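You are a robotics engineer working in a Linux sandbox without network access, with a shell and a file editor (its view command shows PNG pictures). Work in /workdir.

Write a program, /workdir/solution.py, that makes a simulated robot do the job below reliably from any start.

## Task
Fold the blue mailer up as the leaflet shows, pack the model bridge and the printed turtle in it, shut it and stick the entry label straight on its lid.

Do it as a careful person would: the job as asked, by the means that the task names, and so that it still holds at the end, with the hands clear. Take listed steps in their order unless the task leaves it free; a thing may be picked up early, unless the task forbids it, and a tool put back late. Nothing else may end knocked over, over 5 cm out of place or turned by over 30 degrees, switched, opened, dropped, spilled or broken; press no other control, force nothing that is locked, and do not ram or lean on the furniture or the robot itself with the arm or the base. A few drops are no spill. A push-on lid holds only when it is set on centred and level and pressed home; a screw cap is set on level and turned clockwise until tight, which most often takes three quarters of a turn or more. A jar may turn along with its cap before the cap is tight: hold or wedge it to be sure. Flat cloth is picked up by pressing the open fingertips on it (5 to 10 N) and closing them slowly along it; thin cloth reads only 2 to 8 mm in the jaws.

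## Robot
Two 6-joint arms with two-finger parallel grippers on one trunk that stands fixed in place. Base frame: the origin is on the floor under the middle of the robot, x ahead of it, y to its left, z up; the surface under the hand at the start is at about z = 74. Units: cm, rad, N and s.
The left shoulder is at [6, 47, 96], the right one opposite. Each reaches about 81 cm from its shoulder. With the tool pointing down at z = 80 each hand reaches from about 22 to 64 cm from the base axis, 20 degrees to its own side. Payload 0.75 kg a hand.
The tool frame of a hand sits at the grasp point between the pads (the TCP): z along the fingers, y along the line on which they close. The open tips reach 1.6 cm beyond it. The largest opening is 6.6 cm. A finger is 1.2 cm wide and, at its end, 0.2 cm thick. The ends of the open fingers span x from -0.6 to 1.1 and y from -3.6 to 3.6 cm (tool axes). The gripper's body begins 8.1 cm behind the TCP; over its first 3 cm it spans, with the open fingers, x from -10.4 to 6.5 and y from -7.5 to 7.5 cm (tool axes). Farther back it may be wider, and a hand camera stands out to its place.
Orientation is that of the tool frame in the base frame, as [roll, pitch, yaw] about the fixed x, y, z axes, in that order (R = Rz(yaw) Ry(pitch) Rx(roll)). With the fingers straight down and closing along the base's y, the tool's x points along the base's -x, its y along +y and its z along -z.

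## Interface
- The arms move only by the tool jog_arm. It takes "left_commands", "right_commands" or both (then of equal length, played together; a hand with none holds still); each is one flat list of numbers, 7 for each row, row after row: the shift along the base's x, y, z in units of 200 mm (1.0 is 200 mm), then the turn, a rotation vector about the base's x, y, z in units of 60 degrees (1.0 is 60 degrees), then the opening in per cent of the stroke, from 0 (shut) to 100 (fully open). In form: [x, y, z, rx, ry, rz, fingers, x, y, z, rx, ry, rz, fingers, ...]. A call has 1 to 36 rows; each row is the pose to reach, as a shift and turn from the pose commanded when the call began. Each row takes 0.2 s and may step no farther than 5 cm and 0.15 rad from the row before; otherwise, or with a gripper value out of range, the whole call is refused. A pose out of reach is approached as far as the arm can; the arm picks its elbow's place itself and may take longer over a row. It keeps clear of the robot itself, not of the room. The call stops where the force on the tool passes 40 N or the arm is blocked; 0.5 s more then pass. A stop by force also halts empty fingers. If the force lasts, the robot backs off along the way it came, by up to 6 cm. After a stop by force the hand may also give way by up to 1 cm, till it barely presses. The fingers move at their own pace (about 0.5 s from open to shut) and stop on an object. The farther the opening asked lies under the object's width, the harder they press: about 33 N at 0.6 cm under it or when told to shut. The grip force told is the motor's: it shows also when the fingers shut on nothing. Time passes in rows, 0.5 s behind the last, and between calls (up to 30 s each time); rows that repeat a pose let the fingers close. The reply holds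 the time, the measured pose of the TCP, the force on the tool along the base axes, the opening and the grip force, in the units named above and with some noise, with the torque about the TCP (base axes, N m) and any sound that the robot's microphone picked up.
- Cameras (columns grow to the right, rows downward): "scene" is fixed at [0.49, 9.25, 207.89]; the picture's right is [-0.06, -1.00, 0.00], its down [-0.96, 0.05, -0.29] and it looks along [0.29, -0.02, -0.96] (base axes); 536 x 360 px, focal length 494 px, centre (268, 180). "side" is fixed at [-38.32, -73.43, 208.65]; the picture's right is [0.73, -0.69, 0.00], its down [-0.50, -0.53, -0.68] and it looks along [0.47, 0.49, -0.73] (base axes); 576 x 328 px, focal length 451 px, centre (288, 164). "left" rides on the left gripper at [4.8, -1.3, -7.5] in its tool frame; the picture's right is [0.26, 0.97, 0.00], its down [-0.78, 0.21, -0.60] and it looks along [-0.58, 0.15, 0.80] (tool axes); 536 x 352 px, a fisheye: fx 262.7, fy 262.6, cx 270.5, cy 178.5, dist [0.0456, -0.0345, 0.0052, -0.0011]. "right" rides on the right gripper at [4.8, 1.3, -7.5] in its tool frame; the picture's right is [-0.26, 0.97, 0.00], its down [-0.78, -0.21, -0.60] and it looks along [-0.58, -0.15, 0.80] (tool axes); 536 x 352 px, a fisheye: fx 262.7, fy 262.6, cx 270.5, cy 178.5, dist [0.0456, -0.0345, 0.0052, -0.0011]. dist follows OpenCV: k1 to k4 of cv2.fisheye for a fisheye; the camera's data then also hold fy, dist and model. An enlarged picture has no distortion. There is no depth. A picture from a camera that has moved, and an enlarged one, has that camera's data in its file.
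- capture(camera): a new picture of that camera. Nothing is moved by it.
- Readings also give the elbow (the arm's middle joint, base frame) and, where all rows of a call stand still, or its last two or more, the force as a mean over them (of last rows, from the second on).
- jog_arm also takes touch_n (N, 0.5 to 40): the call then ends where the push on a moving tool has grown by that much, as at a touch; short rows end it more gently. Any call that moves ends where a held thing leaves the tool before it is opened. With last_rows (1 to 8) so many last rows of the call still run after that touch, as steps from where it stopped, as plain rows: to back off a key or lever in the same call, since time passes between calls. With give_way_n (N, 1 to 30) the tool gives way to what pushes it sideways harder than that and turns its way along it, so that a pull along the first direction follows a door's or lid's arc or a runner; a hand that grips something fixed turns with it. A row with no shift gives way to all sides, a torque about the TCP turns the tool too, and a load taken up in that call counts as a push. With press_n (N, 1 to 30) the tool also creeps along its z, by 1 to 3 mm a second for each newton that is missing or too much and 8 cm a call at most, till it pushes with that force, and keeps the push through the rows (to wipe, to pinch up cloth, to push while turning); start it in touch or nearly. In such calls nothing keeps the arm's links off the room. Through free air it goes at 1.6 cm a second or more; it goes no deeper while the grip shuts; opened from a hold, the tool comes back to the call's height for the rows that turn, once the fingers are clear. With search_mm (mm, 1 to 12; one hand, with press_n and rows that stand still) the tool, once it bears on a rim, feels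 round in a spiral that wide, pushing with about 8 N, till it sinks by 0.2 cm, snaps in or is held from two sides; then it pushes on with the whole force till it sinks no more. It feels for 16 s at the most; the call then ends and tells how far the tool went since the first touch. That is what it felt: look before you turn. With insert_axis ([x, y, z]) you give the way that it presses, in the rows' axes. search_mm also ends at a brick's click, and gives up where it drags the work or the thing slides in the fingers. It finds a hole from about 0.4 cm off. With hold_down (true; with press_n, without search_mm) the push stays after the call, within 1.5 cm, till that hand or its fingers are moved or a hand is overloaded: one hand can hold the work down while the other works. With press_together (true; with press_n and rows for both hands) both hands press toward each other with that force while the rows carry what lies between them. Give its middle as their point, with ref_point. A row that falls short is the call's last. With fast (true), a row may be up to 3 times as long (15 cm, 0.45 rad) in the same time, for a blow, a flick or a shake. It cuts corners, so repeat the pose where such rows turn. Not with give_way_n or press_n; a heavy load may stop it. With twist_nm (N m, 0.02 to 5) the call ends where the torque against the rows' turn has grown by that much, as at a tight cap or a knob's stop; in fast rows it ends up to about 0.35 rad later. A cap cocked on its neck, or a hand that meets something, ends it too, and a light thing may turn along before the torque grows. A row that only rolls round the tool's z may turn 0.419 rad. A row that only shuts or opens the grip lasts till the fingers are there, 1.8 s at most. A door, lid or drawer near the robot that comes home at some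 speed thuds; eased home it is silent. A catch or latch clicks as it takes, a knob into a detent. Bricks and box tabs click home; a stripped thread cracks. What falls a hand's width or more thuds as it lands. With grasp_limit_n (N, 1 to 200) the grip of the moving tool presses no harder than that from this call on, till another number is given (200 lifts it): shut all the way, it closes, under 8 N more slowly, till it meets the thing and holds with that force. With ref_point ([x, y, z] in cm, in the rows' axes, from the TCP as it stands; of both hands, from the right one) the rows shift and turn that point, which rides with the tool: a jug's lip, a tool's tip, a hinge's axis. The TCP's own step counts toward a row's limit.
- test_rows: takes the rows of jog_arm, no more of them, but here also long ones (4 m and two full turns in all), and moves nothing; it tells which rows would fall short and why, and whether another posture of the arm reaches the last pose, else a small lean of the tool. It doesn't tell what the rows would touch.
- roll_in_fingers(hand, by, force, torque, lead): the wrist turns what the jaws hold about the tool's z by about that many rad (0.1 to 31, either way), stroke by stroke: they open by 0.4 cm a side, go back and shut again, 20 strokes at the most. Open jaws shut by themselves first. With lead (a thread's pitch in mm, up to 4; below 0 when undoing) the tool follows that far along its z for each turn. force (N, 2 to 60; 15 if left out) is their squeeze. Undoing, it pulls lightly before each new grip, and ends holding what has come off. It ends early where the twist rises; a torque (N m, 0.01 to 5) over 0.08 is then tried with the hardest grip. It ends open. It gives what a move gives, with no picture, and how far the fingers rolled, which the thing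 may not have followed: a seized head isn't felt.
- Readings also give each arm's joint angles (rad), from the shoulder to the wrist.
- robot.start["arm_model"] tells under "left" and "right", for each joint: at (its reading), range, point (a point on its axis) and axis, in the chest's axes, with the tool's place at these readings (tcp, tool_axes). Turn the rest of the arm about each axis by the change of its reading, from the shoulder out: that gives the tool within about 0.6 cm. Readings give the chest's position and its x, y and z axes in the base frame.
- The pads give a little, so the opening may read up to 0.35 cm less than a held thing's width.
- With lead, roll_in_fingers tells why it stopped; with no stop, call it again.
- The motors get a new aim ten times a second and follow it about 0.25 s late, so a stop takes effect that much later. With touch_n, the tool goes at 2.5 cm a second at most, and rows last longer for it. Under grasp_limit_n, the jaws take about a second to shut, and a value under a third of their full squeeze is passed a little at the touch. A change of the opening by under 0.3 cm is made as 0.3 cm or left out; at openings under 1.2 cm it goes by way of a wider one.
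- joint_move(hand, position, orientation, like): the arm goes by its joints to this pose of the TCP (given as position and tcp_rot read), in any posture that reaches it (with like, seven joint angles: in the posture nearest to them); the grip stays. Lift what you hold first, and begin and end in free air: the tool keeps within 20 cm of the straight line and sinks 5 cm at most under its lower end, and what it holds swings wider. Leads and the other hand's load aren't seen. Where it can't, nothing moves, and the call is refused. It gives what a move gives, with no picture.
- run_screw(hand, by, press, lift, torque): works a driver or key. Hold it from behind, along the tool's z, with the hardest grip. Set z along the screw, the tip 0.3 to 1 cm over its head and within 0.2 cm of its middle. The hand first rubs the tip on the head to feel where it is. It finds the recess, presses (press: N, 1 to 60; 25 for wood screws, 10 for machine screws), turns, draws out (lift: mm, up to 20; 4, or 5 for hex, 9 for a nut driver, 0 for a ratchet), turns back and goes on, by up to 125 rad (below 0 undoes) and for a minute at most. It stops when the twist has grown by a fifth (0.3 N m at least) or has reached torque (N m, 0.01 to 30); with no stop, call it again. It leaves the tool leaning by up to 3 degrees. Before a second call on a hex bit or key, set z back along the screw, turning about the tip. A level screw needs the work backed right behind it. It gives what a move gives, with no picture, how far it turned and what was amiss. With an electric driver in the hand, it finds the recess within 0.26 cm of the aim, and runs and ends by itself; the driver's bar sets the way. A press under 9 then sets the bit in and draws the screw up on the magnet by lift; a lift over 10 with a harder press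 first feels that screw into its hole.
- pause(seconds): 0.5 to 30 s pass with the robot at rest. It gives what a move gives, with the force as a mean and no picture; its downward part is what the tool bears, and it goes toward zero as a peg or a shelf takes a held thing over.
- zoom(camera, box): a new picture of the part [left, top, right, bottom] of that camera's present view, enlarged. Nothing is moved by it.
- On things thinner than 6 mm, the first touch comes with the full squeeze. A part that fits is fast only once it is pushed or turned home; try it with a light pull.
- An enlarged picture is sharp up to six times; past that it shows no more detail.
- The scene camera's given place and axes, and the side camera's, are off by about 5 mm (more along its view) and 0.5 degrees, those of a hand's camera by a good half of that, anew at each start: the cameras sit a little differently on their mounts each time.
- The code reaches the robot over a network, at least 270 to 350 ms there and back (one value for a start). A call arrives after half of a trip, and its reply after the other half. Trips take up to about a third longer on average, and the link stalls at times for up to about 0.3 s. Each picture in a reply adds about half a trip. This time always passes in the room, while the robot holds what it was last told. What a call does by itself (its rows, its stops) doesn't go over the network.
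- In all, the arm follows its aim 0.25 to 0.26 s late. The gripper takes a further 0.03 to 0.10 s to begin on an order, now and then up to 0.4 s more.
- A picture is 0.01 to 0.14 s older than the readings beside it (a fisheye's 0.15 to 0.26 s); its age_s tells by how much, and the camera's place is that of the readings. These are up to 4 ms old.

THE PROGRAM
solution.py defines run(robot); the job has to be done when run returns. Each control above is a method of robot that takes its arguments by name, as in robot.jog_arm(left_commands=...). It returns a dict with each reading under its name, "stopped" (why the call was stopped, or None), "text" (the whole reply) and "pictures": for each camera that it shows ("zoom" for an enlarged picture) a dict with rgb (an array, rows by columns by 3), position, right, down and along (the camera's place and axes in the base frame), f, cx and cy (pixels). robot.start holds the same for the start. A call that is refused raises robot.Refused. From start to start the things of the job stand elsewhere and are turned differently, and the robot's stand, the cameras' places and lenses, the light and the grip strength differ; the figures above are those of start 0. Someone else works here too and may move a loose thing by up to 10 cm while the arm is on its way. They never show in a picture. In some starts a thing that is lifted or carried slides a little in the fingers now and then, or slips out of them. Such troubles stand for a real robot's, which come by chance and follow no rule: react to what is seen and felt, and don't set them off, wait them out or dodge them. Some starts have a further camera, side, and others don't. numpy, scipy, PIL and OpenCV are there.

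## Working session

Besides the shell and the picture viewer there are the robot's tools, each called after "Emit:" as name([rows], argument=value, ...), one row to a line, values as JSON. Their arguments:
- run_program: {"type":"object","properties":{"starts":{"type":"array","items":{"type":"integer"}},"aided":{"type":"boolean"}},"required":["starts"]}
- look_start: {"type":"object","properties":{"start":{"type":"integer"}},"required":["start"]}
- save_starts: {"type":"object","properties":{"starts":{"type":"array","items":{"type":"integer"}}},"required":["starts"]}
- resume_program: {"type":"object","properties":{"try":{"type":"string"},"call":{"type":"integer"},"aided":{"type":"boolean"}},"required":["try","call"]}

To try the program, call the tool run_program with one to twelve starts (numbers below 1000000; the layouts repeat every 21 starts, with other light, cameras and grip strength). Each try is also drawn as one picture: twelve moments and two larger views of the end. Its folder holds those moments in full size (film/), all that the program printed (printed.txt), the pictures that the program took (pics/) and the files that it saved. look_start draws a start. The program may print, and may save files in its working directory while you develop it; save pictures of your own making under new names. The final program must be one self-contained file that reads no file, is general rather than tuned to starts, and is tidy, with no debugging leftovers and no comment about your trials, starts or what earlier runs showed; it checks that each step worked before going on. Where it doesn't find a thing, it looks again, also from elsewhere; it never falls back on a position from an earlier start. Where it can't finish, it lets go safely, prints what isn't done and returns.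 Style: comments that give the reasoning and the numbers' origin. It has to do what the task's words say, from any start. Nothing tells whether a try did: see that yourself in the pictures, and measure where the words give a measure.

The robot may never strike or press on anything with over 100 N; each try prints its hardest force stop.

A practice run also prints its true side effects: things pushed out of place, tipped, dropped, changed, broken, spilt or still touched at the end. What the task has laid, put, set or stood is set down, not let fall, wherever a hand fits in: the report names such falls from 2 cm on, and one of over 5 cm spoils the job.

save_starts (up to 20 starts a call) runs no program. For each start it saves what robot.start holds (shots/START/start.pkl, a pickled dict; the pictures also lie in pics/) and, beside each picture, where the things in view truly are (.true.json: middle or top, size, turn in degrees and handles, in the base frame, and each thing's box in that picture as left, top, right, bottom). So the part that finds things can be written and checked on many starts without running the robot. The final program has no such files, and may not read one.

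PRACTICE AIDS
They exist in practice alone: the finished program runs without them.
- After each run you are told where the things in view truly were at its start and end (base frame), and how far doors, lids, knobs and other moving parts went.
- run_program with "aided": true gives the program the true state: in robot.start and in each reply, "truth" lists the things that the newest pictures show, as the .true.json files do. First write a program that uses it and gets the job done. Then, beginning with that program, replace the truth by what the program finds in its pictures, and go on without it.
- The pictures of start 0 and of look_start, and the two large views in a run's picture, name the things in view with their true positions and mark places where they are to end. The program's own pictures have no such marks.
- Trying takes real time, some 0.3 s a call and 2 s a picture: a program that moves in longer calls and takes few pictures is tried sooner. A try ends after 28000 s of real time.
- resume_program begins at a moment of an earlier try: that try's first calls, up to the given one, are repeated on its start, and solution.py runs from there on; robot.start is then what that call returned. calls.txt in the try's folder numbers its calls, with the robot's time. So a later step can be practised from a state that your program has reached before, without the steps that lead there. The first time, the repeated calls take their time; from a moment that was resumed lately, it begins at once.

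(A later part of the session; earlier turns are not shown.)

```bash
cd /workdir && ls src dev && wc -l src/* dev/*.py
```

```text
# NOTES (dev only)
Leaflet: 1 flat; 2 front+back wall up; 3 four ears in; 4 outer side walls up; 5 inner walls rolled over, tabs in floor slots;
6 lid's 2 side flaps + front tuck flap folded; 7 lid shut, all three flaps INSIDE; 8 label on lid (drawn right of centre, 7 cm side front-back).
mont.py out cols scale files... -> montage.  shots/0..19 saved starts.
Mailer yaw (truth) -90 = lid away from robot. starts with odd yaw: 1(15) 3(-142) 4(81) 5(102) 11(46) 14(-172) 17(-65)
dev:
calfit.py
calfit2.py
clear.py
des.py
dev.py
dry.py
e.py
e_back.py
e_back2.py
e_chain.py
e_ears.py
e_overfold.py
e_press.py
e_roll.py
e_side.py
kin.py
lay.py
lib0.py
play.py
stiff.py
util.py

src:
00_head.py
10_motion.py
15_room.py
20_mailer.py
40_fold.py
60_job.py
   87 src/00_head.py
  276 src/10_motion.py
  122 src/15_room.py
   71 src/20_mailer.py
  298 src/40_fold.py
   92 src/60_job.py
   47 dev/calfit.py
   25 dev/calfit2.py
   38 dev/clear.py
   88 dev/des.py
  116 dev/dev.py
   40 dev/dry.py
   23 dev/e.py
   33 dev/e_back.py
   20 dev/e_back2.py
   21 dev/e_chain.py
   32 dev/e_ears.py
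   28 dev/e_overfold.py
   12 dev/e_press.py
   18 dev/e_roll.py
   34 dev/e_side.py
   22 dev/kin.py
   15 dev/lay.py
   90 dev/lib0.py
   38 dev/play.py
   16 dev/stiff.py
   19 dev/util.py
 1721 total
```

```bash
cd /workdir && cat src/00_head.py src/10_motion.py src/15_room.py
```

```text
import functools
import itertools

import cv2
import numpy as np
from scipy.optimize import least_squares
from scipy.spatial import ConvexHull
from scipy.spatial.transform import Rotation

HANDS = ("left", "right")
SIDE = {"left": -1, "right": 1}          # which end of the mailer a hand works at
OTHER = {"left": "right", "right": "left"}
TABLE_Z = 74.0
UP = np.array([0.0, 0.0, 1.0])


class Trouble(Exception):
    """A step cannot be done, or did not work."""


class OutOfReach(Trouble):
    """An arm cannot take a pose."""


# ---------------------------------------------------------------- geometry

def unit(v):
    v = np.asarray(v, float)
    return v / np.linalg.norm(v, axis=-1, keepdims=True)


def sind(a):
    return np.sin(np.radians(a))


def cosd(a):
    return np.cos(np.radians(a))


def wrap(a, period=360.0):
    return (a + period / 2) % period - period / 2


def rx(a):
    c, s = cosd(a), sind(a)
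    return np.array([[1, 0, 0], [0, c, -s], [0, s, c]])


def ry(a):
    c, s = cosd(a), sind(a)
    return np.array([[c, 0, s], [0, 1, 0], [-s, 0, c]])


def rz(a):
    c, s = cosd(a), sind(a)
    return np.array([[c, -s, 0], [s, c, 0], [0, 0, 1]])


def from_rotvec(v):
    return cv2.Rodrigues(np.asarray(v, float))[0]


def to_rotvec(R):
    return Rotation.from_matrix(R).as_rotvec()


class Frame:
    """A rigid placement: local points -> outer points."""

    def __init__(self, p=(0, 0, 0), R=None):
        self.p = np.array(p, float)
        self.R = np.eye(3) if R is None else R

    def __call__(self, points):
        return np.asarray(points, float) @ self.R.T + self.p

    def __matmul__(self, other):
        return Frame(self(other.p), self.R @ other.R)

    def inv(self):
        return Frame(-self.R.T @ self.p, self.R.T)

    @property
    def yaw(self):
        return np.degrees(np.arctan2(self.R[1, 0], self.R[0, 0]))


# ---------------------------------------------------------------- the arms

OPEN = 6.6
TIP = np.array([0.25, 0.0, 1.6])          # middle of the fingers' ends, tool frame
POINT_DOWN = np.diag([-1.0, 1.0, -1.0])


def axes(camera, tilt=0.0, bank=0.0):
    """Tool axes for fingers that point down, with the hand camera toward azimuth `camera`.

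    `tilt` leans the hand toward its camera, `bank` across that, toward azimuth `camera` - 90.
    """
    return rz(camera) @ rx(bank) @ ry(tilt) @ rz(180) @ POINT_DOWN


class Pose:
    """Where a hand is to be: the middle of its fingertips, its axes and its opening.

    With `finger`, `point` is the end of the finger that lies toward that direction.
    `force` is what the fingertips are to exert there.
    """

    def __init__(self, point, R, gap=0.0, finger=(0, 0, 0), force=(0, 0, 0)):
        self.p = np.asarray(point, float) - np.sign(R[:, 1] @ finger) * gap / 2 * R[:, 1]
        self.R = R
        self.gap = gap
        self.force = np.asarray(force, float)

    def mirrored(self):
        flip = np.array([-1, 1, 1])
        return Pose(self.p * flip, flip[:, None] * self.R * [1, -1, 1], self.gap, force=self.force * flip)

    def placed(self, frame):
        return Pose(frame(self.p), frame.R @ self.R, self.gap, force=frame.R @ self.force)

    def pushing(self, force):
        return Pose(self.p, self.R, self.gap, force=force)

    def shifted(self, by):
        return Pose(self.p + by, self.R, self.gap)

    def raised(self, by):
        return self.shifted(by * UP)

    def backed(self, by):
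        return self.shifted(-by * self.R[:, 2])

    def opened(self, gap):
        return Pose(self.p, self.R, gap)

    @property
    def tool(self):
        return Frame(self.p - self.R @ TIP, self.R)


class Arm:
    """Kinematics of one arm, with what makes it differ from its readings and commands."""

    JOINTS = [0, 1, 3, 4, 5, 6]                       # the third of the seven readings is a dummy
    TOOL = np.array([[0, 0, 1.0], [0, 1, 0], [-1, 0, 0]])   # tool axes in the last link's

    def __init__(self, hand, start):
        model = start["arm_model"][hand]
        points = np.array(model["point"]) + start["chest position"]
        self.hand = hand
        self.shoulder = points[1]
        self.upper = np.linalg.norm(points[3] - points[1])
        self.fore = np.linalg.norm(points[5] - points[3])
        self.reach = np.linalg.norm(np.array(model["tcp"]) + start["chest position"] - points[5])
        self.crook = np.arccos((points[3] - points[1])[2] / self.upper) - model["at"][1]
        turn = np.sign(model["axis"][0][2])           # the left arm's three rolls count the other way
        self.sense = np.array([turn, 1, 1, turn, 1, turn])
        self.range = np.array(model["range"])[self.JOINTS]
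        self.offsets = np.zeros(6)                    # true minus read joint angles
        self.mount = np.zeros(6)                      # the hand camera's shift (cm) and turn (rad)
        self.read(start)
        self.gap = self.read_gap
        self.laden = False
        self.goal = self.q.copy()                     # read angles that the last move aimed at
        self.push = np.zeros(3)                       # and the force that it was to exert
        self.drag = np.zeros(6)                       # side of the friction band of each joint
        # The hands start pointing straight down and hang below their command.
        self.command = Frame([*self.tool_read.p[:2], self.tool_read.p[2] + 0.65], POINT_DOWN)

    def read(self, reply):
        self.tool_read = Frame(reply[self.hand + "_position"],
                               Rotation.from_euler("xyz", reply[self.hand + "_tcp_rot"]).as_matrix())
        self.q = np.array(reply[self.hand + "_joint angles"])[self.JOINTS]
        self.read_gap = reply[self.hand + "_finger_gap"]
        self.force = np.array(reply[self.hand + "_wrist_force"])

    def links(self, q):
        """Elbow, wrist and tool axes at the joint angles q."""
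        a = np.degrees(q * self.sense)
        waist = rz(a[0])
        elbow = self.shoulder + waist @ ry(a[1] + np.degrees(self.crook)) @ (self.upper * UP)
        fore = waist @ ry(a[1] + a[2] - 90)
        return elbow, elbow + self.fore * fore[:, 0], fore @ rx(a[3]) @ ry(a[4]) @ rx(a[5]) @ self.TOOL

    def forward(self, q):
        _, wrist, R = self.links(q)
        return Frame(wrist + self.reach * R[:, 2], R)

    def place_wrist(self, wrist):
        """The first three joint angles, elbow up."""
        d = wrist - self.shoulder
        far = np.linalg.norm(d)
        if not 15 < far < self.upper + self.fore - 0.7:
            raise OutOfReach(f"the {self.hand} arm does not reach {np.round(wrist)}")
        lift = np.arccos((self.upper ** 2 + far ** 2 - self.fore ** 2) / (2 * self.upper * far))
        bend = np.arccos((far ** 2 - self.upper ** 2 - self.fore ** 2) / (2 * self.upper * self.fore))
        return np.array([np.arctan2(d[1], d[0]) * self.sense[0],
                         np.arccos(d[2] / far) - lift - self.crook, bend + self.crook])

    def inverse(self, tool):
        """Joint angles for a tool frame, with the elbow up and the wrist bent down."""
        q = self.place_wrist(tool.p - self.reach * tool.R[:, 2])
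        a = np.degrees(q)
        W = (rz(a[0] * self.sense[0]) @ ry(a[1] + a[2] - 90)).T @ tool.R @ self.TOOL.T
        wrist = [np.arctan2(W[1, 0], -W[2, 0]), np.arccos(np.clip(W[0, 0], -1, 1)), np.arctan2(W[0, 1], W[0, 2])]
        return np.r_[q, wrist * self.sense[3:]]

    def angles_for(self, pose):
        """Read joint angles at which the hand truly has this pose."""
        q = self.inverse(pose.tool) - self.offsets
        # A straight wrist is singular: its two rolls would spin.
        if q[4] < 0.1 or np.any(q < self.range[:, 0] + 0.06) or np.any(q > self.range[:, 1] - 0.06):
            raise OutOfReach(f"the {self.hand} arm's joints do not allow {np.round(pose.p)}: {np.round(q, 2)}")
        return q

    def pose_at(self, q, gap):
        tool = self.forward(q + self.offsets)
        return Pose(tool(TIP), tool.R, gap)

    @property
    def pose(self):
        """Where the hand truly is."""
        return self.pose_at(self.q, self.read_gap)

    @property
    def target(self):
        """Where the hand was last sent."""
        return self.pose_at(self.goal, self.gap)

    def load(self, q):
        """Gravity's moments (N m) on the joints, from rough link masses (kg)."""
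        elbow, wrist, R = self.links(q)
        out = rz(np.degrees(q[0] * self.sense[0]))[:, 0]
        e, w, t = (elbow - self.shoulder) @ out, (wrist - elbow) @ out, R[:, 2] @ out
        at_elbow = 0.0981 * (1.64 * w + 10.0 * t)
        return np.array([0, at_elbow + 0.0981 * 2.79 * e, at_elbow, 0, 0, 0])

    def sag(self, q):
        """How far the joints rest beyond their command (fitted: rad per N m)."""
        return self.load(q) * [0, 0.002, 0.0011, 0, 0, 0]

    def band(self, q):
        """How far friction makes each joint trail its command (fitted; it grows with load)."""
        return ([2, 2.5, 4, 3.4, 3.8, 3] + np.abs(self.load(q)) * [0, 1.2, 0.8, 0, 0, 0]) / 1000

    def give(self, q, force):
        """How far each joint's command has to lead for the fingertips to exert a force.

        The waist is by far the softest joint, so a plain push beyond a surface would
        come out askew. Measured: 3 mm/N across the arm, 0.5 along it and 0.85 downward.
        """
        if not force.any():
            return np.zeros(6)
        here = self.forward(q)(TIP)
        levers = np.array([self.forward(q + d)(TIP) - here for d in 1e-4 * np.eye(6)]) / 1e-2
        return levers @ force * [0.0125, 0.0029, 0.0033, 0.016, 0.003, 0]

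    def between(self, q0, pose, step, swing, least=1):
        """Joint angles, one set a row, that take the fingertips straight to a pose.

        With `swing` the wrist joints go evenly to their new angles, which keeps a large
        turn off the straight wrist and the roll's end stops; else the tool turns evenly.
        """
        first = self.pose_at(q0, pose.gap)
        q1 = self.angles_for(pose)
        turn = to_rotvec(pose.R @ first.R.T)
        spin = np.abs(q1 - q0).max() / 0.12 if swing else np.abs(q1 - q0).max() / 0.3
        count = int(np.ceil(max(1, least, np.linalg.norm(pose.p - first.p) / step, np.linalg.norm(turn) / 0.09, spin)))
        path = []
        for t in np.arange(1, count + 1) / count:
            point = first.p + t * (pose.p - first.p)
            if swing:
                q = q0 + t * (q1 - q0)
                q[:3] = least_squares(lambda a: self.pose_at(np.r_[a, q[3:]], 0).p - point, q[:3], method="lm").x
            else:
                q = self.angles_for(Pose(point, from_rotvec(t * turn) @ first.R))
            if np.abs(q - (path[-1] if path else q0)).max() > 0.8:
                raise OutOfReach(f"the {self.hand} wrist would flip on the way to {np.round(pose.p)}")
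            path.append(q)
        return path

    def plan(self, poses, step, swing):
        """Commands, one a row, that make up for sag and friction on the way through poses."""
        rows = []
        q0, drag, last, before, gap = self.goal, self.drag, self.command, self.push, self.gap
        for pose in poses:
            ramp = int(np.ceil(np.linalg.norm(pose.force - before) / 5))
            if pose.force.any():
                path = self.between(q0, pose, step, swing, ramp)
                ramp = len(path)
            else:                                     # stop pushing before leaving, or the work is dragged
                path = [q0] * ramp + self.between(q0, pose, step, swing)
            for i, q in enumerate(path, 1):
                push = pose.force if i >= ramp else before + (pose.force - before) * i / ramp
                # A joint that moves by 2 mrad has to be pulled from the far edge of its band.
                drag = np.clip(drag + (q - q0) / 0.001, -1, 1)
                command = self.forward(q - self.sag(q) + drag * self.band(q) + self.give(q, push))
                turn = to_rotvec(command.R @ last.R.T)
                parts = int(max(np.linalg.norm(turn) / 0.145, np.linalg.norm(command.p - last.p) / 4.8)) + 1
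                for t in np.arange(1, parts + 1) / parts:
                    rows.append((Frame(last.p + t * (command.p - last.p), from_rotvec(t * turn) @ last.R),
                                 gap + (pose.gap - gap) * i / len(path), q, drag, push))
                q0, last = q, command
            before, gap = pose.force, pose.gap
        return rows


class Rig:
    """The robot, moved by true poses of its fingertips."""

    def __init__(self, robot):
        self.robot = robot
        self.arms = {hand: Arm(hand, robot.start) for hand in HANDS}
        self.heard = ""

    def __getitem__(self, hand):
        return self.arms[hand]

    def take(self, reply):
        for arm in self.arms.values():
            arm.read(reply)
        self.heard += " ".join(line for line in reply["text"].split("\n")
                               if not line.startswith(("left_", "right_", "chest", "clock", "left joints", "right joints", "stops so")))

    def move(self, paths, frame=None, step=1.0, swing=False, rest=0, free=False, **options):
        """Take each named hand through its poses; `step` is cm a row.

        `free` says that the hands end in free air, where any miss is an error in the
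        command that we keep track of, and is learnt from. Returns whether the move ran through.
        """
        plans = {}
        for hand, poses in paths.items():
            poses = [poses] if isinstance(poses, Pose) else poses
            plans[hand] = self[hand].plan([p.placed(frame) if frame else p for p in poses], step, swing)
        count = max(map(len, plans.values())) + rest
        for first in range(0, count, 36):
            orders = {}
            for hand, rows in plans.items():
                arm, numbers = self[hand], []
                for i in range(first, min(first + 36, count)):
                    command, gap, q, drag, push = rows[min(i, len(rows) - 1)]
                    numbers += [*(command.p - arm.command.p) / 20,
                                *to_rotvec(command.R @ arm.command.R.T) / np.radians(60),
                                np.clip(100 * gap / OPEN, 0, 100)]
                orders[hand + "_commands"] = [float(n) for n in numbers]
                arm.command, arm.gap, arm.goal, arm.drag, arm.push = command, gap, q, drag, push
            reply = self.robot.jog_arm(**orders, **options)
            self.take(reply)
            if reply["stopped"] or "out of reach" in reply["text"]:
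                for hand in HANDS if reply["stopped"] else plans:     # a stop resets both commands
                    arm = self[hand]
                    arm.command, arm.goal = arm.forward(arm.q - arm.sag(arm.q)), arm.q.copy()
                    arm.push = np.zeros(3)
                return False
        if free:
            for hand in plans:
                arm = self[hand]
                arm.command.p += 0.5 * np.clip(arm.pose.p - arm.target.p, -1.5, 1.5)
        return True


# ---------------------------------------------------------------- keeping clear

def block(x, y, z):
    return np.array(list(itertools.product(x, y, z)), float)


class Shape:
    """Convex parts, given by their corners."""

    def __init__(self, parts):
        hulls = [ConvexHull(part) for part in parts]
        planes = [np.unique(hull.equations.round(4), axis=0) for hull in hulls]
        self.firsts = np.cumsum([0] + [len(p) for p in planes[:-1]])
        self.planes = np.vstack(planes)
        edges = [hull.points[list(pair)] for hull in hulls
                 for pair in {pair for face in hull.simplices for pair in itertools.combinations(sorted(face), 2)}]
        self.points = np.vstack([np.linspace(a, b, int(np.linalg.norm(a - b) / 1.2) + 2) for a, b in edges])

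    def distance(self, points):
        heights = points @ self.planes[:, :3].T + self.planes[:, 3]
        return np.maximum.reduceat(heights, self.firsts, axis=1).min(initial=99.0)

    def gap(self, other, frame):
        """The distance to another shape, which `frame` places."""
        theirs = frame(other.points)
        near = np.all((self.points > theirs.min(0) - 3) & (self.points < theirs.max(0) + 3), axis=1)
        return min(self.distance(theirs), other.distance(frame.inv()(self.points[near])))


@functools.lru_cache(maxsize=None)
def hand_shape(hand, gap, laden=False):
    """A hand in its tool frame, from the robot's data sheet and from pictures of it."""
    y = 1.3 * SIDE[hand]
    parts = [block((-3.3, 2.8), (-7.5, 7.5), (-10.3, -7.7)),          # the fingers' rail
             block((3, 6.5), (y - 2, y + 2), (-10.5, -6.8)),          # the hand camera
             block((-11.6, -3), (-2.3, 2.3), (-13.8, -9.2)),          # the bracket opposite
             block((-3.5, 3.5), (-3.5, 3.5), (-23, -10))]             # the wrist
    if laden:                                                         # room for either toy
        parts, gap = parts + [block((-4.3, 4.8), (-2.1, 2.1), (0, 2.1))], 4
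    finger = np.r_[block((-0.35, 0.85), (0, 0.2), [1.6]), block((-3.05, 3.05), (0, 2.9), (-4.5, -7.5))]
    return Shape(parts + [(finger + (0, gap / 2, 0)) * (1, side, 1) for side in (1, -1)])


PLATFORM = block((0, 18.2), (-70, 70), (60, 80.5))    # the robot's own, on which its arms stand


def clearance(arm, q, gap, room):
    """How far a hand and its forearm are from a shape in the base frame."""
    elbow, wrist, _ = arm.links(q + arm.offsets)
    return min(room.gap(hand_shape(arm.hand, round(gap), arm.laden), arm.forward(q + arm.offsets)),
               room.distance(np.linspace(elbow, wrist, 8)) - 3.5)


class Traffic:
    """Finds free ways for the hands among the things in the room."""

    def __init__(self, rig, shapes):
        self.rig, self.shapes = rig, shapes

    def between_hands(self, places):
        tools = [self.rig[h].forward(places[h][0] + self.rig[h].offsets) for h in HANDS]
        left, right = (hand_shape(h, round(places[h][1]), self.rig[h].laden) for h in HANDS)
        return left.gap(right, tools[0].inv() @ tools[1])

    def is_free(self, places, ways):
        """Whether the hands can take these ways together: with 1.5 cm to spare, or what their ends have."""
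        tracks = {}
        for hand, poses in ways.items():
            tracks[hand] = track = [places[hand]]
            for pose in poses:
                path = self.rig[hand].between(track[-1][0], pose, 2.5, True)
                track += zip(path, np.linspace(track[-1][1], pose.gap, len(path) + 1)[1:])

        def gaps(row):
            now = {**places, **{hand: track[min(row, len(track) - 1)] for hand, track in tracks.items()}}
            return np.array([self.between_hands(now)] + [clearance(self.rig[hand], *now[hand], shape)
                                                         for hand in tracks for shape in self.shapes])

        rows = max(map(len, tracks.values()))
        needed = np.minimum(1.5, np.minimum(gaps(0), gaps(rows)) - 0.35)
        return gaps(rows)[0] > 0.3 and all(np.all(gaps(row) > needed) for row in range(1, rows - 1))

    def way(self, places, hand, goal):
        """Poses that take one hand to its goal while the other stands: straight, over the top or round outside."""
        here = self.rig[hand].pose_at(*places[hand])
        ways = [[goal]]
        for out, height in itertools.product((0, 8, 16), (3, 9, 14, 20, 26)):
            a, b = (p.raised(max(0, TABLE_Z + height - p.p[2])) for p in (here, goal))
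            aside = [p.shifted((-0.3 * out, -SIDE[hand] * out, 0)) for p in (a, b) if out]
            ways += [[a, *aside, b, goal], [here.backed(5), *aside, b, goal]]
        for way in ways:
            try:
                if self.is_free(places, {hand: way}):
                    return way
            except OutOfReach:
                continue
        raise Trouble(f"the {hand} hand finds no free way to {np.round(goal.p)}")

    def legs(self, goals):
        """Moves, one after the other, that take the hands to their goals."""
        start = {hand: (self.rig[hand].goal, self.rig[hand].gap) for hand in HANDS}
        orders = list(itertools.permutations(goals.items()))
        orders += [((OTHER[order[0][0]], parked(OTHER[order[0][0]])), *order) for order in orders]
        for order in orders:
            places, legs = dict(start), []
            try:
                for hand, goal in order:
                    legs.append({hand: self.way(places, hand, goal)})
                    places[hand] = (self.rig[hand].angles_for(goal), goal.gap)
            except Trouble as trouble:
                reason = trouble
                continue
            together = {hand: way for leg in legs for hand, way in leg.items()}
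            return [together] if len(legs) == 2 and self.is_free(start, together) else legs
        raise reason


def parked(hand):
    """High up at the hand's own side, where it hides little of the table."""
    return Pose((27, -SIDE[hand] * 50, TABLE_Z + 22), axes(180 + 30 * SIDE[hand]))
```

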